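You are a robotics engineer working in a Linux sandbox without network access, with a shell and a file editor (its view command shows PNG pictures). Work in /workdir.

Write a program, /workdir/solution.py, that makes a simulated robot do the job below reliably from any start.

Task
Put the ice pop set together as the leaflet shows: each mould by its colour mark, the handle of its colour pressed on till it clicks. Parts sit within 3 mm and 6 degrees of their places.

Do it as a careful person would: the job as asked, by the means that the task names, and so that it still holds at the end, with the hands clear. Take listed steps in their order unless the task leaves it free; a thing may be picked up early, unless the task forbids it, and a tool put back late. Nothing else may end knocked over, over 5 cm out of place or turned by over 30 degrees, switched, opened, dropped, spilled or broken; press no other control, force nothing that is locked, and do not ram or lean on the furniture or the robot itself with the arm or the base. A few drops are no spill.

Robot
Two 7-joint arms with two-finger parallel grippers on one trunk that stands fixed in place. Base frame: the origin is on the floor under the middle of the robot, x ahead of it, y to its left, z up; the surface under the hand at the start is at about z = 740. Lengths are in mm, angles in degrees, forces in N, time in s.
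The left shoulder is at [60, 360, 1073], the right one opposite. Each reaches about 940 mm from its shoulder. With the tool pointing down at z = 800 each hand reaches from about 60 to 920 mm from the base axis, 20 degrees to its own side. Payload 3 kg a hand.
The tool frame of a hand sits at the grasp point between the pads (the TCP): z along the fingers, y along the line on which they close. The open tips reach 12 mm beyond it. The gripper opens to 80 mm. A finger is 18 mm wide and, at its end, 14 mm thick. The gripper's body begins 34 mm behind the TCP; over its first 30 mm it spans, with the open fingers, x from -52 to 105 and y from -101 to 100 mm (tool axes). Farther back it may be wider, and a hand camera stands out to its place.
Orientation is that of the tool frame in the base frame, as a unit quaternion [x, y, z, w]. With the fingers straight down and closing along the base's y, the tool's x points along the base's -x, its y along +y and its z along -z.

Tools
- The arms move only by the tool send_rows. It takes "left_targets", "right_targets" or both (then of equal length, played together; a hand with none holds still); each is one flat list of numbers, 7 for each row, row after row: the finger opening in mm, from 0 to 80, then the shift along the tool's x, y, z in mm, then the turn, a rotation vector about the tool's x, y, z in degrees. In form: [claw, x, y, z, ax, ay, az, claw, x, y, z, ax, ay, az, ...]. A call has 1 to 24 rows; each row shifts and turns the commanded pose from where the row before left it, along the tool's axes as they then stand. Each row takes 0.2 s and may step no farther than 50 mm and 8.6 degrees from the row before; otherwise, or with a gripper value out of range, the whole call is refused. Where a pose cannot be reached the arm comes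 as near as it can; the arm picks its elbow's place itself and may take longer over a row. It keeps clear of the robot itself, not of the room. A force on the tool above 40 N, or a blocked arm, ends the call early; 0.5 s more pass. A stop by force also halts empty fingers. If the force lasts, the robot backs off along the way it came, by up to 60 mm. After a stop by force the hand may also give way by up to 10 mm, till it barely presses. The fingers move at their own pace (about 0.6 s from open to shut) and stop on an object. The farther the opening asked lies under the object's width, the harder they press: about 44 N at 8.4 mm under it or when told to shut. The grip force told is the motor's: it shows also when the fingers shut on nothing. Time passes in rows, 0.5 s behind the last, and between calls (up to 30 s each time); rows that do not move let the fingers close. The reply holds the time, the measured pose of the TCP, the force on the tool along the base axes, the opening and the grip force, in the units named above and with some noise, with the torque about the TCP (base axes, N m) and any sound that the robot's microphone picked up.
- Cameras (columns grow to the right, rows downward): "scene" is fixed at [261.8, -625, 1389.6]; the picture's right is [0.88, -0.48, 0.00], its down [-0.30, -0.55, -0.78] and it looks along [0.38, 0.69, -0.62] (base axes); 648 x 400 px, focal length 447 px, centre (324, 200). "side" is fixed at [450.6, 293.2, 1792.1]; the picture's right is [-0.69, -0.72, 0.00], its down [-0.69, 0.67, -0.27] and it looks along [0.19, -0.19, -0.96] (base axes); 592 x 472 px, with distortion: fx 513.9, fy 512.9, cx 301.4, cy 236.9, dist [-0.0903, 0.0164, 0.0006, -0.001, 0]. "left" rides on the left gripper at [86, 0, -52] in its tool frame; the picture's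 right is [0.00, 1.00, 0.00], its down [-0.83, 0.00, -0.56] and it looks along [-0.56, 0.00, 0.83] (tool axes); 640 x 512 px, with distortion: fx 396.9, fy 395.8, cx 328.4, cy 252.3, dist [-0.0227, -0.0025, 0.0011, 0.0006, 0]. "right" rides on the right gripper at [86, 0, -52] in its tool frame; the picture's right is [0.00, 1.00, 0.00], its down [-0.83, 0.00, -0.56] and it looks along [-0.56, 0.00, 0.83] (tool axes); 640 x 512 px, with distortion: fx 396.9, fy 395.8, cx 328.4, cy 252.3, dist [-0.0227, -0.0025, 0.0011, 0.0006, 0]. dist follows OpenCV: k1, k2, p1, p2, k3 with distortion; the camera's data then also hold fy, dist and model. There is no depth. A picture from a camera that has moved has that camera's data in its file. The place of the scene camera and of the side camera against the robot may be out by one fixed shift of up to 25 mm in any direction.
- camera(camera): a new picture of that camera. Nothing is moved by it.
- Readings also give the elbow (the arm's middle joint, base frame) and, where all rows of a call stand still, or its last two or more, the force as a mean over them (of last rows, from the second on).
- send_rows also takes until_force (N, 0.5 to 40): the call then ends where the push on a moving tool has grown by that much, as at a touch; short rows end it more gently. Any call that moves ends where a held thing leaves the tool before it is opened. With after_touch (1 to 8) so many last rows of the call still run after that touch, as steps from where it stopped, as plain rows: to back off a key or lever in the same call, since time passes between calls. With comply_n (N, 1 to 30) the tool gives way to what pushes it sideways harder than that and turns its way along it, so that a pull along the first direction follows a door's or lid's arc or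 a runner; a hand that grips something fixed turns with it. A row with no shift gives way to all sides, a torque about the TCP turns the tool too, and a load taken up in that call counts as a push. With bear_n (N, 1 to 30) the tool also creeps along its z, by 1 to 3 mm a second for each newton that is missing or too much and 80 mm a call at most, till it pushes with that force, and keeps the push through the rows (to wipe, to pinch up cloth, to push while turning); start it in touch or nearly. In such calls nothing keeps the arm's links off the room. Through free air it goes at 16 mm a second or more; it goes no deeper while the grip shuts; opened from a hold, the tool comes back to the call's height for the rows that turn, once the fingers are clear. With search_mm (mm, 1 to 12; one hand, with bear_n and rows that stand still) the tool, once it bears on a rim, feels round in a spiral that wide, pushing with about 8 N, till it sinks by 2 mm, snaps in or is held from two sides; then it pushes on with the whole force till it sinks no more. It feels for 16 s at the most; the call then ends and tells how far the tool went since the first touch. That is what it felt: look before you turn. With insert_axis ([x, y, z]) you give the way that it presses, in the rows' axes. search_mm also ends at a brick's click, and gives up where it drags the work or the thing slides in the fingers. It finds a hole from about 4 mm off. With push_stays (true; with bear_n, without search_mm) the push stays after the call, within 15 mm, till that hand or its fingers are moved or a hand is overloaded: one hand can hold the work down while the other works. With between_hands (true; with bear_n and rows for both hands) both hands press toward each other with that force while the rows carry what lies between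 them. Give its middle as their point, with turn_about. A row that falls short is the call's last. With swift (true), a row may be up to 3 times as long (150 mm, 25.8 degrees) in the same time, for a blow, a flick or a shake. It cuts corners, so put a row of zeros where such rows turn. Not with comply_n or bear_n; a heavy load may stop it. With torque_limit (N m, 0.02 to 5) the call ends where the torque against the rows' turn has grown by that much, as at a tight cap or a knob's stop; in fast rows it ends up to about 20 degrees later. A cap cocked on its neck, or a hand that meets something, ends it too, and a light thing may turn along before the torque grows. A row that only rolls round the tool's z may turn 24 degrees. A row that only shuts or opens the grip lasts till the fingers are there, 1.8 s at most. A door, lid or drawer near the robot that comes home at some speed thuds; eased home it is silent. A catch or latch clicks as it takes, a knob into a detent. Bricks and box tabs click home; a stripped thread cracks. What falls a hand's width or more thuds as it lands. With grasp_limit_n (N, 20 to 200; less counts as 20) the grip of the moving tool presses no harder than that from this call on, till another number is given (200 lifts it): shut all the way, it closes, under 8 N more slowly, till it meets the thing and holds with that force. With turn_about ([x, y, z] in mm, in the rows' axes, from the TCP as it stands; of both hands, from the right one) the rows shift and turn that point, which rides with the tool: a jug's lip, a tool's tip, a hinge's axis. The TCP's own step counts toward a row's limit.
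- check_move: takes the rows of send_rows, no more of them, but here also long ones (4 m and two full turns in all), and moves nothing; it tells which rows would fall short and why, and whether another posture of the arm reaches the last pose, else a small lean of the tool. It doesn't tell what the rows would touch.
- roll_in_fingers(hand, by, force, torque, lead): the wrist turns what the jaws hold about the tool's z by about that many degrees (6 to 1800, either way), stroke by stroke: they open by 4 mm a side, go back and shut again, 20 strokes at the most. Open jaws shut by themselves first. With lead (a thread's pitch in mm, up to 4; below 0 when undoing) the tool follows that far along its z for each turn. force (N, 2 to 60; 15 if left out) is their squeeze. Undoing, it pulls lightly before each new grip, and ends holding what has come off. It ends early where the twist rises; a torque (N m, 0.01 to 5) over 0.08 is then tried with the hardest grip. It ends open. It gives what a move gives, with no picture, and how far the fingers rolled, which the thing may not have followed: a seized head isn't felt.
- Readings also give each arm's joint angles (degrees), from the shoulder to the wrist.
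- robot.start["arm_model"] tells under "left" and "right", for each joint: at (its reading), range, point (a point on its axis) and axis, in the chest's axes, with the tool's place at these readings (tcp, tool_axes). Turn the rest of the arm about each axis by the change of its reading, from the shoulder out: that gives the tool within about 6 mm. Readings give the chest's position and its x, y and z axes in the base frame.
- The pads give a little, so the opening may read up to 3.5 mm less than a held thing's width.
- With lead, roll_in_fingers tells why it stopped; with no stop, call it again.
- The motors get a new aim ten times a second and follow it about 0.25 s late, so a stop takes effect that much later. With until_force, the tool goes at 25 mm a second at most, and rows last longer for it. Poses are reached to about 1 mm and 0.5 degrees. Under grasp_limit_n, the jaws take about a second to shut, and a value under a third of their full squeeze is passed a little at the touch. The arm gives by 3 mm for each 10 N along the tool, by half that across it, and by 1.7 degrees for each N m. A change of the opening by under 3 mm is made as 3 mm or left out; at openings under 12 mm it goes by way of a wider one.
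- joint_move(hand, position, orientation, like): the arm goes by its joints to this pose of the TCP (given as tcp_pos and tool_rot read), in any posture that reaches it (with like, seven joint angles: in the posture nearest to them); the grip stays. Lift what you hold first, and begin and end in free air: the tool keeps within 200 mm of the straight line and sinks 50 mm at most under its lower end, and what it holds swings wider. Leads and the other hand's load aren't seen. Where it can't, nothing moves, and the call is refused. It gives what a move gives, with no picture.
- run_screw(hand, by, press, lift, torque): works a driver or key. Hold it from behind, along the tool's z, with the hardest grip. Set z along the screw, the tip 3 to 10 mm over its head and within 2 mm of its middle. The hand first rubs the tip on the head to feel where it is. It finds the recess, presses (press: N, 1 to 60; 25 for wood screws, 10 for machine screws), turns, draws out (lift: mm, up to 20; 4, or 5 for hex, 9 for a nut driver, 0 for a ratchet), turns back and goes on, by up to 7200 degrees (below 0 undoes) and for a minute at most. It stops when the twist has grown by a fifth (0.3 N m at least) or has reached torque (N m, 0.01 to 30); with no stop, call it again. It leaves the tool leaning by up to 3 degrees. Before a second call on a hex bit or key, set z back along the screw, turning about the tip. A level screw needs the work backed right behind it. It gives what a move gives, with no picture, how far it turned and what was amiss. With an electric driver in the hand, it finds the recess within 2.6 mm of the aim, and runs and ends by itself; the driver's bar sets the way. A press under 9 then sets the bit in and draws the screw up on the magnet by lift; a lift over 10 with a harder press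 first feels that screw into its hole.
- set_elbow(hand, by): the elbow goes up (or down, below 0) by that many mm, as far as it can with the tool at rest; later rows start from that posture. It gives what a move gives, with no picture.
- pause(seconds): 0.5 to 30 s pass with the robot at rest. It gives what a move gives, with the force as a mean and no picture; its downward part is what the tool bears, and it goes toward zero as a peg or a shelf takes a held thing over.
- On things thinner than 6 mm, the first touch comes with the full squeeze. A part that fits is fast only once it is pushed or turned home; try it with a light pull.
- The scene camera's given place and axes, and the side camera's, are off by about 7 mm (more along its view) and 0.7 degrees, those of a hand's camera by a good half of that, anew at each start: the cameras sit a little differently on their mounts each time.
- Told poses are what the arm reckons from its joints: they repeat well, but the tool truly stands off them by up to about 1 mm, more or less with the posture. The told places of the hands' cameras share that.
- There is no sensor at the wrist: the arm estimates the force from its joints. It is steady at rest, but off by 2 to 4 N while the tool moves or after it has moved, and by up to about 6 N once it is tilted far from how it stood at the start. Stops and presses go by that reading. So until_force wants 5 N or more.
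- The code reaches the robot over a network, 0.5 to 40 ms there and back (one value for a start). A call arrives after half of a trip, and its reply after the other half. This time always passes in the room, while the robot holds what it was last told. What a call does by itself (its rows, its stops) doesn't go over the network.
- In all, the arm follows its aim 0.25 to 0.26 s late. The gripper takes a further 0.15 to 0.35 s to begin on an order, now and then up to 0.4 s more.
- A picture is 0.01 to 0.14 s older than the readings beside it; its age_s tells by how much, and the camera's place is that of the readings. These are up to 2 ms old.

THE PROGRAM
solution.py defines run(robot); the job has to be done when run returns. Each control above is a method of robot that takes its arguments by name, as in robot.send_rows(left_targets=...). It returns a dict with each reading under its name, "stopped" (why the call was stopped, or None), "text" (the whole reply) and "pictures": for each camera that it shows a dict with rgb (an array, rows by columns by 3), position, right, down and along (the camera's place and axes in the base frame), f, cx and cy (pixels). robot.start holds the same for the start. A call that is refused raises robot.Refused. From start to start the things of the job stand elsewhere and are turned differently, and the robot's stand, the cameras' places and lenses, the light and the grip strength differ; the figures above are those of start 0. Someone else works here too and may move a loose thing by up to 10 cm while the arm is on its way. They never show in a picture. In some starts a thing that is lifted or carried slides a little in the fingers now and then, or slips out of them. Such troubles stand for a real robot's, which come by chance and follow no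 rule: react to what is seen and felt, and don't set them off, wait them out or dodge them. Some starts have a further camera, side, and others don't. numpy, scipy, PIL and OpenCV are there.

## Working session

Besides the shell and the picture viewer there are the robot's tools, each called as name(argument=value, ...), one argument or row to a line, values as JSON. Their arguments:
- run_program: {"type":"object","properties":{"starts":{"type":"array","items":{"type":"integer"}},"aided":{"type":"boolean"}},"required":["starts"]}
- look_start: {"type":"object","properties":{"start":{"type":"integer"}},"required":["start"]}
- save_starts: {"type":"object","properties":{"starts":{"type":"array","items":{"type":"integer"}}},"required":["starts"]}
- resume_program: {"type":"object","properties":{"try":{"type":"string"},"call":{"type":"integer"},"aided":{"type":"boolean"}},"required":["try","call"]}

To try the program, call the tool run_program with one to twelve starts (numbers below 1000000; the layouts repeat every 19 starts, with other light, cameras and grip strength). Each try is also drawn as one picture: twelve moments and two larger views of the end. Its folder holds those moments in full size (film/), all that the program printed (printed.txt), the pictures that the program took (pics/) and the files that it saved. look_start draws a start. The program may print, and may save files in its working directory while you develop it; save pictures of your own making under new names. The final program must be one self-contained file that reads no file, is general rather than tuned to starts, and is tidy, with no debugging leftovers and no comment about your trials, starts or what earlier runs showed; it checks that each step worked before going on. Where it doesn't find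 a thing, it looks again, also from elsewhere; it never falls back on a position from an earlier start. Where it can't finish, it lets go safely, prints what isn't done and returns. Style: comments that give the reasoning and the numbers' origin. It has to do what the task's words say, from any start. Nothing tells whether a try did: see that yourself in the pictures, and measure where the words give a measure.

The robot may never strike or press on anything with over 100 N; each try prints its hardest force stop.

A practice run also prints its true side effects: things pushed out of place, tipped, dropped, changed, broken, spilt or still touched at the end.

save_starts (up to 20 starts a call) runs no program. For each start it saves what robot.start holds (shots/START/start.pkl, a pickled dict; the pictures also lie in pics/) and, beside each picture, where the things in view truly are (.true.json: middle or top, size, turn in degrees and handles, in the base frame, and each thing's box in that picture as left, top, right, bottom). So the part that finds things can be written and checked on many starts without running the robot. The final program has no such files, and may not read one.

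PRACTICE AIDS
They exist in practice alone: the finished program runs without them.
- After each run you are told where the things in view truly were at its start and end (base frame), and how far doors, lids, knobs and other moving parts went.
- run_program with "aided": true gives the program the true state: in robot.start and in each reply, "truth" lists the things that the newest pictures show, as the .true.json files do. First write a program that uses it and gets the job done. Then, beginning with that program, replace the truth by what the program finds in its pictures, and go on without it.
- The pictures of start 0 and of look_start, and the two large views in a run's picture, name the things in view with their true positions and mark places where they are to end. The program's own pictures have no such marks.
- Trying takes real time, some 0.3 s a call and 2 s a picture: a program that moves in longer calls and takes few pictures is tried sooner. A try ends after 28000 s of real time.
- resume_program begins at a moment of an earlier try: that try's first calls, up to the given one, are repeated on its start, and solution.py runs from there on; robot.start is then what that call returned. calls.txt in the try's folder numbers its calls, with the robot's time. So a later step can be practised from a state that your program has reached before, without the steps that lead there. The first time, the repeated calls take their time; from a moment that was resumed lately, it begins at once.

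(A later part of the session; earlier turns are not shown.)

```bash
        self.grasp = None             # pose of the tool in the frame of the held part
        self.outward = 1 if side == 'left' else -1
        # It waits high over its own end of the table.
        self.home = shift(450, 420 * self.outward, 1060) @ turn(y=180)
        self.home_posture = self.arm.solve(self.home[None], self.arm.EASY[None])[0][0]

    pose = property(lambda self: frame(Rotation.from_quat(self.read('tool_rot')).as_matrix().T, self.read('tcp_pos')))
    joints = property(lambda self: self.read('joint angles'))
    opening = property(lambda self: float(self.read('gripper_width')))
    part_pose = property(lambda self: self.pose @ inv(self.grasp))

    def read(self, name):
        return np.array(self.readings[f'{self.side}_{name}'], float)

    def call(self, control, **arguments):
        try:
            reply = getattr(self.robot, control)(**arguments)
        except self.robot.Refused as refusal:
            raise Trouble(f'the {self.side} arm refused {control}: {refusal}')
        self.readings.update(reply)
        return reply

    def photo(self):
        """Take a picture and let the world model check itself against it."""
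        picture = self.call('camera', camera=self.side)['pictures'][self.side]
        other = self.other
        robot = np.concatenate([self.pose @ gripper(self.opening)[:2 * len(FINGER)],
                                other.arm.boxes(other.joints[None], gripper(other.opening))[0]])
        view = View(picture, self.camera, robot, [(hand.part, hand.part_pose) for hand in (self, other) if hand.part])
        self.world.add(view)
        return view

    def load(self):
        """Boxes of the gripper and of what it holds, in the tool frame."""
        own = gripper(self.opening)
        return np.concatenate([own, inv(self.grasp) @ self.part.shape.boxes]) if self.part else own

    def obstacles(self, without=None):
        """What a plan for this hand must avoid: the things, and the other arm at its waiting place."""
        other = self.other
        return np.concatenate([self.world.boxes(without), other.arm.boxes(other.home_posture[None], other.load())[0]])

    def check_hold(self):
        """Jaws that have shut to under 1.2 mm hold nothing: the thinnest piece, the stick, is 3 mm."""
        if self.part and self.opening < 1.2:
            part, near, self.part = self.part, self.part_pose[:3, 3], None
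            self.world.forget(part, near)
            raise Trouble(f'the {part} slipped out of the {self.side} hand')

    def rows(self, target, step):
        """Rows along the straight line from the commanded pose to the target."""
        six = untwist(inv(self.aim) @ target)
        count = int(max(1, np.ceil(norm(six[:3]) / step), np.ceil(norm(six[3:]) / 7)))
        spin = six[3:] / count
        return [[self.order, *(six[:3] / count) @ turn(*spin * k)[:3, :3], *spin] for k in range(count)]

    def still(self, count):
        return [[self.order, 0, 0, 0, 0, 0, 0]] * count

    def send(self, rows, **options):
        return self.call('send_rows', **{self.side + '_targets': [float(v) for row in rows for v in row]}, **options)

    def line(self, target, step=15., **options):
        """Go straight to the target and come to rest. Returns the reply; it tells of a stop."""
        rows = self.rows(target, step) + self.still(0 if options else 2)
        for first in range(0, len(rows), 24):
            reply = self.send(rows[first:first + 24], **options)
            if reply['stopped']:
                break
        self.aim = self.pose if reply['stopped'] else target
        if reply['stopped'] and self.part:
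            self.send(self.still(4))
        self.check_hold()
        return reply

    def creep(self, target):
        """Go straight to the target, ready to stop at a touch. Returns whether it got there."""
        reply = self.line(target, step=5., until_force=TOUCH)
        distance, angle = apart(self.pose, target)
        return not reply['stopped'] and distance < 2.5 and angle < 2

    def jaws(self, opening):
        if opening != self.order:
            self.order = float(opening)
            self.send(self.still(1))

    def options(self, path, around):
        """For tool paths (stops x paths x 4 x 4): the best posture at the first stop from which the arm
        can follow the path with its links clear, and its cost (inf: there is none)."""
        joints, cost = self.arm.postures(path[0], self.joints)
        which, seed = np.nonzero(np.isfinite(cost))
        now, strain = joints[which, seed], cost[which, seed]
        for targets in path if len(which) else []:
            later, reached = self.arm.solve(targets[which], now, ease=0, rounds=7)
            free = clearance(self.arm.boxes(later, GRIPPER[:0]), around, 8) >= 8
            smooth = np.abs(later - now).max(1) < 40
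            now, strain = later, np.where(reached & free & smooth, np.maximum(strain, self.arm.strain(later)), np.inf)
        cost[which, seed] = .3 * strain + np.abs(joints[which, seed] - self.joints).max(1) / 1000
        return joints[np.arange(len(cost)), cost.argmin(1)], cost.min(1)

    def route(self, goal):
        """Postures that lead to the goal posture without touching anything, or None."""
        start, load, other = self.joints, self.load(), self.other
        around = np.concatenate([self.world.boxes(), other.arm.boxes(other.joints[None], other.load())[0]])
        ends = np.array([start, goal])
        room = clearance(self.arm.boxes(ends, load), around) - 1.5

        def is_clear(*route):
            # Keep 20 mm clear; near the two ends, nearly as much as there is room there.
            for first, last in zip(route, route[1:]):
                postures = np.linspace(first, last, int(np.abs(last - first).max() / 1.5) + 2)
                margin = np.minimum(20, (room + .4 * np.abs(postures[:, None] - ends).max(-1)).min(1))
                if (clearance(self.arm.boxes(postures, load), around, 20) < margin).any():
                    return False
            return True

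        if is_clear(start, goal):
            return [goal]
        # Detours: at each end a step up, back or outwards, and in between a high posture.
        away = np.array([-40, 60 * self.outward, 0])
        asides = []
        for posture, tool in zip(ends, self.arm.tools(ends)):
            targets = np.array([shift(z=50) @ tool, shift(z=120) @ tool, shift(z=220) @ tool, tool @ shift(z=-70),
                                tool @ shift(z=-150), shift(z=100) @ tool @ shift(z=-70), shift(-90, 0, 60) @ tool,
                                shift(*away + [0, 0, 120]) @ tool, shift(*away * 2 + [0, 0, 200]) @ tool])
            found, reached = self.arm.solve(targets, np.tile(posture, (len(targets), 1)), ease=0)
            asides.append([[]] + [[one] for one in found[reached] if is_clear(posture, one)])
        high = np.array([[-10, -15, 0, 125, 0, 70, 0], [-35, -10, 0, 120, 0, 70, 0], [35, -10, 0, 120, 0, 70, 0]], float)
        high[:, 6] = (start[6] + goal[6]) / 2
        routes = [[start] + first + middle + last + [goal] for middle in [[]] + [[one] for one in high]
                  for first in asides[0] for last in asides[1]]
        routes.sort(key=lambda route: np.abs(np.diff(route, axis=0)).max(1).sum() + 5 * len(route))
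        return next((route[1:] for route in routes if is_clear(*route)), None)

    def travel(self, target, posture):
        """Go through free air to the target pose."""
        route = self.route(posture)
        if route is None:
            raise Trouble(f'the {self.side} arm has no free way')
        # Short legs keep the robot's own path close to the one that was checked.
        stops = []
        for start, end in zip([self.joints] + route, route):
            stops.extend(np.linspace(start, end, int(np.abs(end - start).max() / 60) + 2)[1:])
        for stop, tool in zip(stops, [*self.arm.tools(np.array(stops))[:-1], target]):
            reply = self.call('joint_move', hand=self.side, position=tool[:3, 3].tolist(), like=stop.tolist(),
                              orientation=Rotation.from_matrix(tool[:3, :3]).as_quat().tolist())
            self.aim = self.pose if reply['stopped'] else tool
            if reply['stopped']:
                self.send(self.still(4))
                self.check_hold()
                raise Trouble(f'the {self.side} arm was stopped: {reply["stopped"]}')
            self.check_hold()
        # The arm needs some 0.3 s to settle, and a picture may be 0.14 s old.
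        self.send(self.still(1))
        self.check_hold()

    def park(self):
        if np.abs(self.joints - self.home_posture).max() > 10:
            self.travel(self.home, self.home_posture)
E
cat > src/f_world.py <<'E'


# ---------------------------------------------------------------------------------------------
# The model of the table
# ---------------------------------------------------------------------------------------------

class Part:
    """A mould or a handle."""

    def __init__(self, colour, shape):
        self.colour, self.shape = colour, shape
        self.pose = None         # where it rests; None while it is held or lost
        self.near = None         # where to look for it first
        self.doubted = False     # a picture has not shown it at its pose
        self.since = 0           # number of the first view that still shows it as it is
        self.clicked = False
        self.done = False
        self.failures = []       # (step, hand, grasp) of what did not work

    def __str__(self):
        return f'{self.colour} {self.shape.name}'

    def penalty(self, step, hand, grasps):
        """Extra cost for grasps like those with which this step has failed."""
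        cost = np.zeros(len(grasps))
        for failed_step, failed_hand, grasp in self.failures:
            if (failed_step, failed_hand) == (step, hand):
                distance, angle = apart(grasp, grasps)
                cost += np.maximum(0, 1 - distance / 40 - angle / 60)
        return cost


class World:
    """Where everything is, as far as the pictures have told."""

    def __init__(self):
        self.parts = [Part(colour, shape) for shape in (MOULD, HANDLE) for colour in COLOURS]
        self.stand = self.drainer = self.leaflet = self.holes = None
        self.tray = np.zeros((0, 4, 4))
        # Until it has been seen, the arms keep out of all the room that the set may fill.
        self.unseen = [box(450, 900, -600, 700, TABLE, TABLE + 120), box(840, 1100, -280, 350, TABLE, TABLE + 270)]
        self.views, self.count = [], 0

    def fixtures(self):
        return np.concatenate([ROOM[:0]] + [pose @ boxes for pose, boxes in (
            (self.stand, STAND), (self.drainer, DRAINER), (self.leaflet, LEAFLET)) if pose is not None])

    def boxes(self, without=None):
        parts = [part.pose @ part.shape.boxes for part in self.parts if part.pose is not None and part is not without]
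        return np.concatenate([ROOM, np.reshape(self.unseen, (-1, 4, 4)), self.fixtures(), self.tray] + parts)

    def seat(self, part):
        return self.stand @ shift(*self.holes[part.colour]) @ shift(z=part.shape.seat)

    def is_seated(self, part):
        """Whether the part is seen within the task's 3 mm and 6 degrees, plus 1.5 mm for the error of sight."""
        distance, angle = apart(part.pose, self.seat(part) @ np.array([turn(), turn(z=180)]))
        return distance[0] < 4.5 and angle.min() < 6

    def set_stand(self, stand):
        self.stand = stand
        for part in self.parts:
            if part.done:
                part.pose = self.seat(part)

    def rest(self, part, pose):
        """Note where a part has been seen; a handle is done only if it has clicked, too."""
        part.pose, part.near, part.doubted = pose, pose[:3, 3], False
        part.done = self.is_seated(part) and (part.shape is MOULD or part.clicked)
        if part.done:
            part.pose = self.seat(part)

    def forget(self, part, near):
        part.pose, part.near, part.doubted, part.since, part.done = None, near, False, self.count, False

    def doubt(self, part):
        """The newest view has not shown the part at its pose; older ones no longer count for it."""
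        part.doubted, part.since = True, self.count - 1

    def places(self, view):
        """(part, pose) of all that is known to be there in a view."""
        return [(part, part.pose) for part in self.parts if part.pose is not None] + list(view.loads)

    def sight(self, view, part, slack=1., searching=False):
        """A view prepared for a part. A search must not take the leaflet's prints for it."""
        others = [(other, pose) for other, pose in self.places(view) if other is not part]
        twins = [(other.shape.pieces, pose) for other, pose in others if other.colour == part.colour]
        twins.append(([MARK_PIECES[norm(HOLES - self.holes[part.colour], axis=1).argmin()]], self.stand))
        if searching:
            twins.append(([moved(LEAFLET[0], CUBE)], self.leaflet))
        blockers = np.concatenate([view.robot, self.fixtures()] + [pose @ other.shape.boxes for other, pose in others])
        return Sight(view, part.colour, blockers, twins, slack)

    def add(self, view):
        """Keep a new view, and doubt each part of which it misses much."""
        view.number, self.count = self.count, self.count + 1
        self.views = self.views[-15:] + [view]
        for part in self.parts:
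            if part.pose is not None and not part.doubted and view.inside(view.project(part.pose[None, :3, 3]))[0]:
                shown, missing, _ = self.sight(view, part).overlap(part.shape, part.pose)
                if missing > max(250, .6 * shown):
                    self.doubt(part)

    def locate(self, part):
        """Seek a part in the views that count for it. Returns a place worth a closer look, if it is not sure."""
        views = [view for view in self.views if view.number >= part.since]
        if len(views) < 2:
            return None
        pose, score = None, 0
        if part.pose is not None:
            showing = [view for view in views if view.inside(view.project(part.pose[None, :3, 3]))[0]]
            if len(showing) >= 2:
                pose, score = best_fit(part.shape, [part.pose], [self.sight(view, part) for view in showing])
        if score < GOOD_FIT:
            found = search(part.shape, [self.sight(view, part, searching=True) for view in views])
            pose, score = max((pose, score), found, key=lambda fit: fit[1])
        if score > FAIR_FIT:
            self.rest(part, pose)
        return pose[:3, 3] if .2 < score <= FAIR_FIT else None

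    def fit_stand(self, views, stand, reach=8.):
        """Fit the stand, with what is seated in it, to the views. Returns its pose and the share that fits."""
        seated = [part for part in self.parts if part.done]
        pieces = MARK_PIECES + [moved(inv(self.stand) @ part.pose, piece) for part in seated for piece in part.shape.pieces]
        sights = []
        for view in views:
            others = [(part, pose) for part, pose in self.places(view) if part not in seated]
            blockers = np.concatenate([view.robot, stand @ shift(z=-.3) @ STAND] + [pose @ part.shape.boxes for part, pose in others])
            sights.append(Sight(view, 'any', blockers, [(part.shape.pieces, pose) for part, pose in others], slack=.5))
        return refine(pieces, stand, sights, reach, ON_TABLE)

    def fit_drainer(self, views, drainer):
        blockers = np.concatenate([self.stand @ STAND, drainer @ DRAINER[1:]])
        sights = [Sight(view, 'teal', np.concatenate([view.robot, blockers])) for view in views]
        return refine(FOOT_PIECES, drainer, sights, 10, ON_TABLE)

    def lay_tray(self):
        """The tray is a low slab under the moulds: its rim is 26 mm beyond them at the most."""
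        poses = np.array([part.pose for part in self.parts if part.shape is MOULD and part.pose is not None and not part.done])
        if len(poses):
            way = np.median(poses[:, :2, 2], 0)
            place = flat(0, 0, np.degrees(np.arctan2(way[1], way[0])))
            points = moved(inv(place) @ poses, MOULD.points).reshape(-1, 3)
            low, high = points.min(0) - 28, points.max(0) + 28
            self.tray = (place @ box(low[0], high[0], low[1], high[1], 0, TRAY_HEIGHT))[None]
E
cat > src/g_plan.py <<'E'


# ---------------------------------------------------------------------------------------------
# Planning. A cost of 1 is about the risk of one hand-over; inf means that it cannot be done.
# ---------------------------------------------------------------------------------------------

TURNS = twist(np.c_[np.zeros((2000, 3)), Rotation.random(2000, random_state=0).as_rotvec(degrees=True)])
# The hands meet low over the free front of the table, so that a part that slips stays on it.
MEETING_SPOTS = np.array([[x, y, z] for x in (460, 530) for y in (-130, 0, 130) for z in (860, 920, 980, 1040)], float)
# The jaws open 4 mm a side to let go of a seated part: its neighbours are near.
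RELEASE = 8.


def swept(tools, load, around, ways):
    """Least gap of a load (one, or one for each tool pose) at the tool poses moved by each of the ways."""
    room = np.full(len(tools), 10.)
    load = np.broadcast_to(load, (len(tools),) + load.shape[-3:])
    for way in ways:
        open_ = room > 0
        room[open_] = np.minimum(room[open_], clearance(way(tools[open_])[:, None] @ load[open_], around, 10))
    return room


BACKWARDS = [lambda tools, by=by: tools @ shift(z=-by) for by in (0, 15, 35, STANDOFF)]
UPWARDS = [lambda tools, by=by: shift(z=by) @ tools for by in (0, 20, 50, 90)]


def plan_placing(hand, part, grasps, widths):
    """For each grasp: the cost of placing the part with it, the part's pose on the stand when it is
    let go, and the arm's posture above that."""
    world, shape = hand.world, part.shape
    around = hand.obstacles(without=part)
    gaps, halves = np.transpose(list(itertools.product(shape.gaps, (0, 180))))
    releases = np.array([shift(z=gap) @ world.seat(part) @ turn(z=half) for gap, half in zip(gaps, halves)])
    release, grasp = np.nonzero(np.ones((len(releases), 1)) * (grasps[:, 2, 2] < .3) * (grasps[:, 2, 3] > 15))
    tools = releases[release] @ grasps[grasp]
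    room = swept(tools, gripper(widths, widths + RELEASE)[grasp], around, UPWARDS)
    free = room > 2
    release, grasp, tools, room = release[free], grasp[free], tools[free], room[free]
    costs, postures = np.full((len(releases), len(grasps)), np.inf), np.zeros((len(releases), len(grasps), 7))
    if free.any():
        hovers = twist(np.outer(shape.hover - gaps[release], [0, 0, 1, 0, 0, 0])) @ tools
        postures[release, grasp], cost = hand.options([hovers, tools], around)
        # A mould should slide as little as may be; a handle is best pressed along the fingers.
        lean = np.degrees(np.arccos(np.clip(-tools[:, 2, 2], -1, 1)))
        cost += (gaps[release] - shape.gaps[0]) / 25 if shape is MOULD else (lean / 55) ** 2
        costs[release, grasp] = cost + .6 * np.maximum(0, 1 - room / 6)
    best = costs.argmin(0)
    return (costs.min(0) + part.penalty('place', hand, grasps), inv(world.stand) @ releases[best],
            postures[best, np.arange(len(grasps))])


def passing_costs(shape, grasps, widths):
    """Cost of a hand-over from each of these grasps to each plain grasp of the other hand."""
    givers = grasps[:, None] @ gripper(widths, widths + PLAY)
    takers = shape.grasps[shape.grasps.plain]
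    # With the tools less than 70 degrees apart the wrists would meet; 120 suits both arms.
    angles = np.degrees(np.arccos(np.clip(grasps[:, :3, 2] @ takers.pose[:, :3, 2].T, -1, 1)))
    costs = np.where(angles > 70, 1 + takers.cost + np.abs(angles - 120) / 200, np.inf)
    for column, taker in zip(costs.T, takers):
        some = np.isfinite(column)
        room = clearance(givers[some], taker.pose @ gripper(taker.width, taker.width + PLAY), 10)
        column[some] += np.where(room > 3, .5 * (1 - room / 10), np.inf)
    return costs


@functools.cache
def listed_passing_costs(shape):
    return passing_costs(shape, shape.grasps.pose, shape.grasps.width)


def prospects(hands, part):
    """For each hand and listed grasp: the cost of getting the part into place from there, with up
    to three hand-overs."""
    grasps = part.shape.grasps
    placing = {hand: plan_placing(hand, part, grasps.pose, grasps.width)[0] for hand in hands}
    costs = placing
    for _ in range(3):
        taking = {hand: (costs[hand] + part.penalty('take', hand, grasps.pose))[grasps.plain] for hand in hands}
        costs = {hand: np.minimum(placing[hand], (listed_passing_costs(part.shape) + taking[hand.other]).min(1))
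                 for hand in hands}
    return costs


def way_out(part, tool, width, around):
    """The best two shifts that take a gripped part out of its place, and their cost: straight up,
    or first along the part, along the fingers or sideways, as from under the drainer's top."""
    sideways = [[reach * np.cos(angle), reach * np.sin(angle), 5] for reach in (25, 60) for angle in np.arange(12) * np.pi / 6]
    firsts = np.array([[0, 0, 55], *np.outer([55, -55], part.pose[:3, 2]), -55 * tool[:3, 2]] + sideways)
    lasts = firsts * [1, 1, 0] + [0, 0, 95]
    shares = np.array([.05, .12, .25, .4, .6, .8, 1])[:, None, None]
    stops = np.concatenate([shares * firsts, firsts + shares * (lasts - firsts)])
    shifts = twist(np.concatenate([stops, 0 * stops], -1)).reshape(-1, 1, 4, 4)
    boxes = part.pose @ part.shape.boxes
    # The part touches what it rests on, and may seem to overlap it by the error of sight.
    part_room = clearance(shifts @ boxes, around, 6) - min(0, clearance(boxes[None], around)[0])
    room = np.minimum(part_room + 1, clearance(shifts @ tool @ gripper(width), around, 6)).reshape(len(stops), -1)
    costs = 1.5 * np.maximum(0, 1 - room / 6).mean(0) + np.maximum(0, 1 - room.min(0)) + norm(firsts[:, :2], axis=1) / 300
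    best = costs.argmin()
    return [shift(*firsts[best]), shift(*lasts[best])], costs[best] if room.min(0)[best] > -2 else np.inf


def pick_obstacles(hand, part):
    """A mould may lie on the tray even if that has been moved, so the fingers stay above a rim's height."""
    around = hand.obstacles(without=part)
    floor = flat(*part.pose[:2, 3], 0) @ slab(170, 170, 0, TRAY_HEIGHT)
    return np.concatenate([around, floor[None]]) if part.shape is MOULD else around


def plan_pick(hands, part):
    """The hand, grasp and way out with the least cost up to the part's place, or None.

    Next to the drainer the wide palm may need the tool skewed; the part then turns square to the pads.
    """
    listed, later = part.shape.grasps, prospects(hands, part)
    index, skew = np.transpose(list(itertools.product(range(len(listed)), (0, 15, -15, 30, -30))))
    back = twist(np.outer(listed.back[index], [0, 0, 1, 0, 0, 0]))
    grasps = listed.pose[index] @ back @ twist(np.outer(skew, [0, 0, 0, 1, 0, 0])) @ inv(back)
    widths, tools = listed.width[index], part.pose @ grasps
    openings = widths + PLAY + .4 * np.abs(skew)
    choices = []
    for hand in hands:
        around = pick_obstacles(hand, part)
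        cost = listed.cost[index] + np.abs(skew) / 20 + later[hand][index] + part.penalty('pick', hand, grasps)
        some = np.flatnonzero(np.isfinite(cost) & (tools[:, 2, 2] < -.2))
        some = some[swept(grasps[some], gripper(openings[some]), part.shape.boxes, BACKWARDS) > 2]
        room = swept(tools[some], gripper(widths[some], openings[some]), around, BACKWARDS)
        cost[some] += np.where(room > 1, np.maximum(0, 1 - room / 6), np.inf)
        some = some[np.isfinite(cost[some])]
        if len(some):
            postures, strain = hand.options([tools[some] @ shift(z=-STANDOFF), tools[some], shift(z=95) @ tools[some]], around)
            choices += [(total, hand, k, posture) for total, k, posture in zip(cost[some] + strain, some, postures)]
    best, least = None, np.inf
    for cost, hand, k, posture in sorted(choices, key=lambda choice: choice[0])[:60]:
        if cost < least:
            shifts, extra = way_out(part, tools[k], widths[k], hand.obstacles(without=part))
            if cost + extra < least:
                least = cost + extra
                best = SimpleNamespace(hand=hand, grasp=grasps[k], square=listed.pose[index[k]], width=widths[k],
                                       opening=openings[k], posture=posture, way_out=shifts, cost=least)
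    return best


def plan_meeting(giver, take):
    """Where the hands can meet for the other one's grasp `take`: the part's pose and both postures, or None."""
    taker, around, back = giver.other, giver.world.boxes(), shift(z=-STANDOFF)
    giving, taking = gripper(giver.opening, giver.opening + PLAY), gripper(take.width, take.width + PLAY)
    if min(swept(giver.grasp[None], giving, take.pose @ taking, BACKWARDS),
           swept(take.pose[None], taking, giver.grasp @ giving, BACKWARDS)) < 3:
        return None
    # Each hand is at ease pointing forward, down and toward the other.
    ease = sum((TURNS @ grasp)[:, :3, 2] @ unit(np.array([.3, -.75 * hand.outward, -.6]))
               for hand, grasp in ((giver, giver.grasp), (taker, take.pose)))
    turns = TURNS[np.argsort(-ease)[:60]]
    poses = np.array([shift(*spot) @ one for spot in MEETING_SPOTS for one in turns])
    load = np.concatenate([giver.grasp @ giver.load(), giver.grasp @ back @ giving, take.pose @ back @ taking, take.pose @ taking])
    poses = poses[clearance(poses[:, None] @ load, around) >= 25]
    poses = poses[np.argsort(poses[:, 2, 3], kind='stable')[:600]]
    if not len(poses):
        return None
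    holding, first = giver.options([poses @ giver.grasp, poses @ giver.grasp @ back], around)
    coming, second = taker.options([poses @ take.pose @ back, poses @ take.pose], around)
    costs = first + second + (poses[:, 2, 3] - TABLE) / 200
    for k in np.argsort(costs)[:40]:
        if np.isfinite(costs[k]):
            there = taker.arm.solve(poses[k:k + 1] @ take.pose, coming[k:k + 1], ease=0, rounds=7)[0]
            arms = giver.arm.boxes(holding[k:k + 1], giving), taker.arm.boxes(there, taking)
            links = len(giver.arm.bodies)
            if all(clearance(one[:, :links], other[0])[0] > 10 for one, other in (arms, arms[::-1])):
                return SimpleNamespace(pose=poses[k], holding=holding[k], coming=coming[k], take=take)
    return None


def plan_hand_over(giver, limit):
    """The best hand-over that gets the held part into place for less than `limit`, or None."""
    part, taker = giver.part, giver.other
    grasps = part.shape.grasps
    later = prospects((giver, taker), part)[taker] + part.penalty('take', taker, grasps.pose)
    costs = passing_costs(part.shape, giver.grasp[None], np.array([giver.opening]))[0] + later[grasps.plain]
    meetings = (plan_meeting(giver, grasps[grasps.plain][k]) for k in np.argsort(costs)[:20] if costs[k] < limit)
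    return next((meeting for meeting in meetings if meeting), None)


def plan_put_down(hand):
    """A tool pose that lays the held part low on a free place of the table, and the posture above it."""
    tools, load = TURNS[TURNS[:, 2, 2] < -.6], hand.load()
    tools[:, 2, 3] = TABLE + 3 - moved(tools[:, None] @ load, CUBE)[..., 2].min((1, 2))
    tools = tools[np.argsort((tools @ inv(hand.grasp))[:, 2, 3])[:60]]
    tools = np.concatenate([shift(x, y * hand.outward) @ tools for x in (430, 490) for y in (-50, 100, 250)])
    around = hand.obstacles()
    postures, costs = hand.options([shift(z=80) @ tools, tools], around)
    costs += (tools @ inv(hand.grasp))[:, 2, 3] / 20 + np.where(swept(tools, load, around[1:], UPWARDS) >= 10, 0, np.inf)
    if not np.isfinite(costs.min()):
        raise Trouble(f'there is no free place to lay the {hand.part} down')
    return tools[costs.argmin()], postures[costs.argmin()]


LOOKING = np.array([turn(z=yaw) @ turn(y=180 + pitch) @ turn(x=roll)
                    for yaw in range(-120, 121, 20) for pitch in (-20, 0, 17, 34, 55) for roll in (-30, 0, 30)])


def plan_look(hand, points, distance, earlier, roll):
    """Cost, tool pose and posture for a picture of the points from another side than the earlier
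    views; with `roll`, also with the camera turned another way."""
    spot = points.mean(0)
    # The fingers fill the picture's lower corners, so the spot is put a little above the middle.
    cameras = LOOKING @ HAND_CAMERA
    ways = cameras[:, :3, :3] @ unit(np.array([0, -.12, 1]))
    tools = LOOKING.copy()
    tools[:, :3, 3] = spot - ways * distance - cameras[:, :3, 3]
    around = hand.obstacles()
    postures, costs = hand.options([tools], around)
    costs += np.where(clearance(tools[:, None] @ hand.load(), around, 20) >= 20, 0, np.inf)
    costs += np.maximum(0, np.degrees(np.arccos(-ways[:, 2])) - (35 if earlier else 15)) / 15
    fixtures = hand.world.fixtures()
    for k in np.flatnonzero(np.isfinite(costs)):
        origin = spot - ways[k] * distance
        costs[k] += 2 * np.mean(first_hit(origin, points - origin, fixtures) < .97)
    for view in earlier:
        before = unit(spot - view.pose[:3, 3])
        costs += np.maximum(0, 45 - np.degrees(np.arccos(np.clip(ways @ before, -1, 1)))) / 25
        costs += roll * np.maximum(0, 100 - apart(view.pose, cameras)[1]) / 25
    best = costs.argmin()
    return costs[best], tools[best], postures[best]
E
cat > src/h_job.py <<'E'


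# ---------------------------------------------------------------------------------------------
# The job
# ---------------------------------------------------------------------------------------------

# From 340 mm a hand camera covers about 500 x 400 mm, so these spots cover the table with overlap.
SWEEP = np.array([[x, y, TABLE + 30] for x in (730, 480) for y in (50, -250, 350, -420, 560)], float)
# A handle clicks on at about 20 N. The harder second push stays under the arm's limit of 40 N.
PUSHES = (27., 34.)


class Job:
    def __init__(self, robot):
        readings, self.world = dict(robot.start), World()
        self.hands = self.left, self.right = [Hand(robot, readings, self.world, side) for side in ('left', 'right')]
        self.left.other, self.right.other = self.right, self.left

    def holder(self, part):
        return next((hand for hand in self.hands if hand.part is part), None)

    # Looking ---------------------------------------------------------------------------------

    def look_at(self, points, distance, earlier=(), hands=None, roll=False):
        """Take a picture of the points with the hand that does it best, an empty one if it can."""
        plans = [(*plan_look(hand, np.atleast_2d(points), distance, earlier, roll), hand) for hand in hands or self.hands]
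        cost, tool, posture, hand = min(plans, key=lambda plan: plan[0] + 3 * bool(plan[3].part))
        if not np.isfinite(cost):
            raise Trouble('no camera gets there')
        hand.other.park()
        if not hand.part:
            hand.jaws(80)
        hand.travel(tool, posture)
        return hand.photo()

    def learn_stand(self, hand):
        """Find the stand with this hand's camera, and from three views of it that camera's mount."""
        world = self.world
        for spot in SWEEP if world.stand is None else [world.stand[:3, 3] + [0, 0, STAND_HEIGHT], *SWEEP]:
            try:
                views = [self.look_at(spot, 380, hands=[hand])]
            except Trouble:
                continue
            stand, share = world.fit_stand(views, spot_stand(views), reach=10)
            if share < .5:
                continue
            for distance in (290, 310):
                views.append(self.look_at(moved(stand, MARKS), distance, views, [hand], roll=True))
            sights = [Sight(view, 'any', view.robot) for view in views]
            stand = calibrate(hand.camera, world.fit_stand(views, stand, reach=10)[0], sights)
            holes = read_marks(stand, sights)
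            if holes and world.fit_stand(views, stand)[1] > .7:
                world.stand, world.holes = stand, holes
                return
        raise Trouble('the stand was not found')

    def learn_drainer(self):
        """Find the drainer, and look at it from the front and from its far end, where handles may hide."""
        world, views = self.world, []
        for spot in SWEEP[[1, 3, 6, 8, 1, 0]]:
            views.append(self.look_at(spot, 360, views, [self.right]))
            drainer, share = world.fit_drainer(views, spot_drainer(world.views, world.stand))
            if share > .4:
                world.drainer = drainer
                for offset in ([-80, 0, 15], [0, -125, 15]):
                    views.append(self.look_at(drainer[:3, 3] + offset, 280, views, [self.right]))
                world.drainer = world.fit_drainer(views, drainer)[0]
                return
        raise Trouble('the drainer was not found')

    def survey(self):
        """Learn the cameras, the fixtures and the parts. The first picture of each camera is of the stand."""
        world = self.world
        self.learn_stand(self.left)
        views = []
        for _ in range(2):
            views.append(self.look_at(SWEEP[2] + [-40, 50, 0], 350, views, [self.left]))
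        self.learn_stand(self.right)
        self.learn_drainer()
        world.leaflet = spot_leaflet(world.views, world.fixtures())
        for part in world.parts:
            part.near = SWEEP[2 if part.shape is MOULD else 1]
            clue = world.locate(part)
            part.near = part.near if clue is None else clue
        for part in world.parts:
            if part.pose is None:
                self.find(part)
        world.lay_tray()
        world.unseen = []

    def find(self, part, thorough=True):
        """Look for a part: where it was last, then wherever a picture hints at it, then all over the table."""
        world, views = self.world, []
        clue = world.locate(part)
        start = part.near if clue is None else clue
        start = np.r_[start[:2], min(start[2], TABLE + 60)]
        spots = [start] * 3 + thorough * 2 * list(SWEEP[np.argsort(norm(SWEEP - start, axis=1))])
        clues = []
        while spots and (part.pose is None or part.doubted):
            spot = spots.pop(0)
            if part.pose is not None and norm(spot - part.pose[:3, 3]) < 30:
                points = moved(part.pose, part.shape.points[:30])
            else:
                points = spot
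            try:
                views.append(self.look_at(points, 300 if len(views) < 3 else 340, views[-3:]))
            except Trouble:
                continue
            clue = world.locate(part)
            if clue is not None and all(norm(clue - other) > 30 for other in clues):
                clues.append(clue)
                spots[:0] = [clue] * 2
        if part.doubted:
            part.pose, part.doubted, part.done = None, False, False

    def look_again(self):
        """Clear up every doubt before an arm goes near anything."""
        for part in self.world.parts:
            if part.doubted:
                self.find(part, thorough=False)

    def measure_grasp(self, hand, views, guesses=()):
        """Find how the held part sits between the pads, where it may have turned or slid."""
        part, tool = hand.part, hand.pose
        sights = [self.world.sight(view, part, slack=.5) for view in views]
        # The pads keep it centred and square; it can slide along them and swing about their line.
        slid = [twist([x, 0, z, 0, swing, 0]) @ inv(hand.grasp) for x, z, swing in (
            (0, 6, 0), (6, 0, 0), (-6, 0, 0), (0, -6, 0), (0, 0, 20), (0, 0, -20), (0, 0, 45), (0, 0, -45))]
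        pose, score = best_fit(part.shape, [tool @ one for one in (inv(hand.grasp), *map(inv, guesses), *slid)], sights,
                               reach=22, spread=(6, 1, 6, 3, 15, 3), pivot=tool)
        if score < FAIR_FIT:
            found = best_fit(part.shape, coarse_poses(part.shape, hand.part_pose[:3, 3], sights), sights, reach=15)
            pose, score = max((pose, score), found, key=lambda fit: fit[1])
        if score < FAIR_FIT:
            raise Trouble(f'the {part} is not seen clearly in the {hand.side} hand')
        hand.grasp = inv(pose) @ tool
        for view in views:
            view.loads = [(part, pose)]

    # Handling --------------------------------------------------------------------------------

    def grip(self, hand, tool, width):
        """Go in from the standoff and shut the jaws; back out again unless they meet the expected width."""
        start, opening = hand.aim, hand.order
        if hand.creep(tool):
            hand.jaws(0)
            # The pads give by up to 3.5 mm, and a part gripped askew reads a little wider.
            if max(1.2, width - 4.5) < hand.opening < width + 5:
                return True
            hand.jaws(opening)
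        hand.line(start)
        return False

    def pick(self, part):
        world = self.world
        plan = plan_pick(self.hands, part)
        if plan is None:
            raise Trouble(f'no hand finds a way to take the {part}')
        hand = plan.hand
        part.failures.append(('pick', hand, plan.grasp))
        hand.other.park()
        hand.jaws(plan.opening)
        hand.travel(part.pose @ plan.grasp @ shift(z=-STANDOFF), plan.posture)
        view = hand.photo()
        pose, score = best_fit(part.shape, [part.pose], [world.sight(view, part, slack=.5)], reach=14, spread=(2, 2, 1.5, 2, 2, 2),
                               pivot=shift(*part.pose[:3, 3]))
        if score < FAIR_FIT or change(pose, part.pose) > 8:
            world.doubt(part)
        if any(other.doubted for other in world.parts):
            part.failures.pop()
            raise Trouble(f'things are not where they were near the {part}')
        part.pose = pose
        # The closer look may have moved the grasp toward the table: stay back by as much as it takes.
        tools = pose @ plan.grasp @ twist(np.outer(-np.arange(4.), [0, 0, 1, 0, 0, 0]))
        room = swept(tools, gripper(plan.width, plan.opening), pick_obstacles(hand, part), BACKWARDS)
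        if room.max() < .5:
            raise Trouble(f'there is too little room round the {part}')
        gripped = self.grip(hand, tools[np.minimum(room, 2).argmax()], plan.width)
        world.forget(part, pose[:3, 3])
        if not gripped:
            part.pose, part.doubted = pose, True
            raise Trouble(f'the {hand.side} hand missed the {part}')
        hand.part, hand.grasp, part.clicked = part, inv(pose) @ hand.pose, False
        tool = hand.aim
        for way in plan.way_out:
            hand.line(way @ tool, step=10)
        part.failures.pop()
        self.measure_grasp(hand, [hand.photo()], [plan.square])

    def hand_over(self, giver, meeting):
        taker, part, take = giver.other, giver.part, meeting.take
        part.failures.append(('take', taker, take.pose))
        taker.park()
        giver.travel(meeting.pose @ giver.grasp, meeting.holding)
        taker.jaws(take.width + PLAY)
        taker.travel(meeting.pose @ take.pose @ shift(z=-STANDOFF), meeting.coming)
        giver.check_hold()
        self.measure_grasp(giver, [giver.photo(), taker.photo()])
        pose = giver.part_pose
        room = swept((pose @ take.pose)[None], gripper(take.width, take.width + PLAY), giver.pose @ gripper(giver.opening), BACKWARDS)
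        if room[0] < 1 or change(pose, meeting.pose) > 25:
            raise Trouble(f'the {part} has slid in the {giver.side} hand')
        taker.line(pose @ take.pose @ shift(z=-40))
        if not self.grip(taker, pose @ take.pose, take.width):
            raise Trouble(f'the {taker.side} hand missed the {part}')
        taker.part, taker.grasp, giver.part = part, inv(pose) @ taker.pose, None
        giver.jaws(giver.opening + PLAY)
        giver.line(giver.aim @ shift(z=-STANDOFF))
        taker.check_hold()
        part.failures.pop()
        self.measure_grasp(taker, [taker.photo()], [take.pose])

    def press(self, hand, tool):
        """Push the handle down on its mould until it is heard to click; the push is taken off after."""
        for push in PUSHES:
            # The arm gives about 0.55 mm for each N. Short rows keep the stop from coming late.
            reply = hand.line(shift(z=-22) @ tool, step=1.3, until_force=push)
            if not reply['stopped']:
                hand.line(hand.pose)
            if 'snap' in reply['text']:
                return True
        return False

    def place(self, hand, release, posture):
        world, part = self.world, hand.part
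        shape = part.shape
        part.failures.append(('place', hand, hand.grasp))
        hand.other.park()
        above = shift(z=shape.hover - (release[2, 3] - STAND_HEIGHT - shape.seat))
        hand.travel(above @ world.stand @ release @ hand.grasp, posture)
        view = hand.photo()
        self.measure_grasp(hand, [view])
        stand, share = world.fit_stand([view], world.stand)
        if share < .5 or any(other.doubted for other in world.parts):
            part.failures.pop()
            raise Trouble('things are not where they were at the stand')
        world.set_stand(stand)
        tool = stand @ release @ hand.grasp
        if swept(tool[None], gripper(hand.opening, hand.opening + RELEASE), world.boxes(), UPWARDS)[0] < .5:
            part.failures.pop()
            raise Trouble(f'the {part} has slid in the {hand.side} hand')
        hover = above @ tool
        hand.line(hover)
        if shape is MOULD:
            placed = hand.creep(tool)
        else:
            # At 8 mm above its seat the plug is about to enter the mould.
            part.clicked = placed = hand.creep(shift(z=8) @ tool) and self.press(hand, tool)
        if not placed:
            hand.line(hover)
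            raise Trouble(f'the {part} did not go home')
        hand.part = None
        hand.jaws(hand.opening + RELEASE)
        hand.line(hover)
        hand.jaws(80)
        world.forget(part, world.seat(part)[:3, 3])
        part.pose = world.seat(part)
        pose, score = best_fit(shape, [part.pose], [world.sight(hand.photo(), part)], spread=(2, 2, 6, 4, 4, 4))
        if score > FAIR_FIT:
            world.rest(part, pose)
        if not part.done:
            world.doubt(part)
            raise Trouble(f'the {part} is not seen in its place')

    def put_down(self, hand):
        """Lay the held part on a free place of the table."""
        tool, posture = plan_put_down(hand)
        hand.other.park()
        hand.travel(shift(z=80) @ tool, posture)
        hand.creep(tool)
        self.world.forget(hand.part, hand.part_pose[:3, 3])
        hand.part = None
        hand.jaws(hand.opening + PLAY)
        hand.line(shift(z=80) @ tool)

    # The whole -------------------------------------------------------------------------------

    def step(self, part):
        """Do the next thing that brings the part nearer to its place."""
        self.look_again()
        hand = self.holder(part)
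        if hand:
            (cost,), (release,), (posture,) = plan_placing(hand, part, hand.grasp[None], np.array([hand.opening]))
            meeting = plan_hand_over(hand, cost) if cost > 1.5 else None
            if meeting:
                self.hand_over(hand, meeting)
            elif np.isfinite(cost):
                self.place(hand, release, posture)
            else:
                self.put_down(hand)
        elif part.pose is None:
            self.find(part)
            if part.pose is None:
                raise Trouble(f'the {part} was not found')
        elif not part.done:
            self.pick(part)

    def install(self, part):
        for _ in range(14):
            try:
                self.step(part)
            except Trouble as trouble:
                print(f'Trying anew: {trouble}.')
            if part.done:
                return
        if self.holder(part):
            self.put_down(self.holder(part))

    def work(self):
        world = self.world
        self.survey()
        for part in world.parts:
            mould = world.parts[COLOURS.index(part.colour)]
            if not part.done and (part is mould or mould.done):
                self.install(part)
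        for hand in self.hands:
            hand.park()


def run(robot):
    job = Job(robot)
    try:
        job.work()
    except Trouble as trouble:
        print(f'Stopped: {trouble}.')
    missing = [str(part) for part in job.world.parts if not part.done]
    print('Not in place: ' + ', '.join(missing) + '.' if missing else 'All moulds are in and all handles clicked on.')
E
sed -i 's/^import itertools$/import functools\nimport itertools\nfrom types import SimpleNamespace/' src/a_geometry.py
sed -i 's/tool@fingers(rd\[s+._gripper_width.\])/tool@gripper(rd[s+"_gripper_width"])[:6]/; /^CUBE=/d' dev/env.py
python --version; python - <<'E'
import time;t=time.time()
exec(open('/workdir/dev/env.py').read())
print(time.time()-t)
for s in(MOULD,HANDLE):
    t=time.time();C=listed_passing_costs(s);g=s.grasps;print(len(g),g.plain.sum(),np.isfinite(C).mean(),np.isfinite(C).any(1).mean(),time.time()-t,{w:int((g.width==w).sum()) for w in set(g.width)})
E
```

```text
Python 3.13.15
1.6839053630828857
220 40 0.20113636363636364 1.0 1.1149680614471436 {np.float64(26.0): 84, np.float64(42.0): 4, np.float64(46.0): 128, np.float64(23.0): 4}
586 134 0.26809637817737253 1.0 16.17123532295227 {np.float64(3.0): 170, np.float64(8.0): 64, np.float64(10.0): 64, np.float64(12.0): 192, np.float64(23.0): 96}
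```

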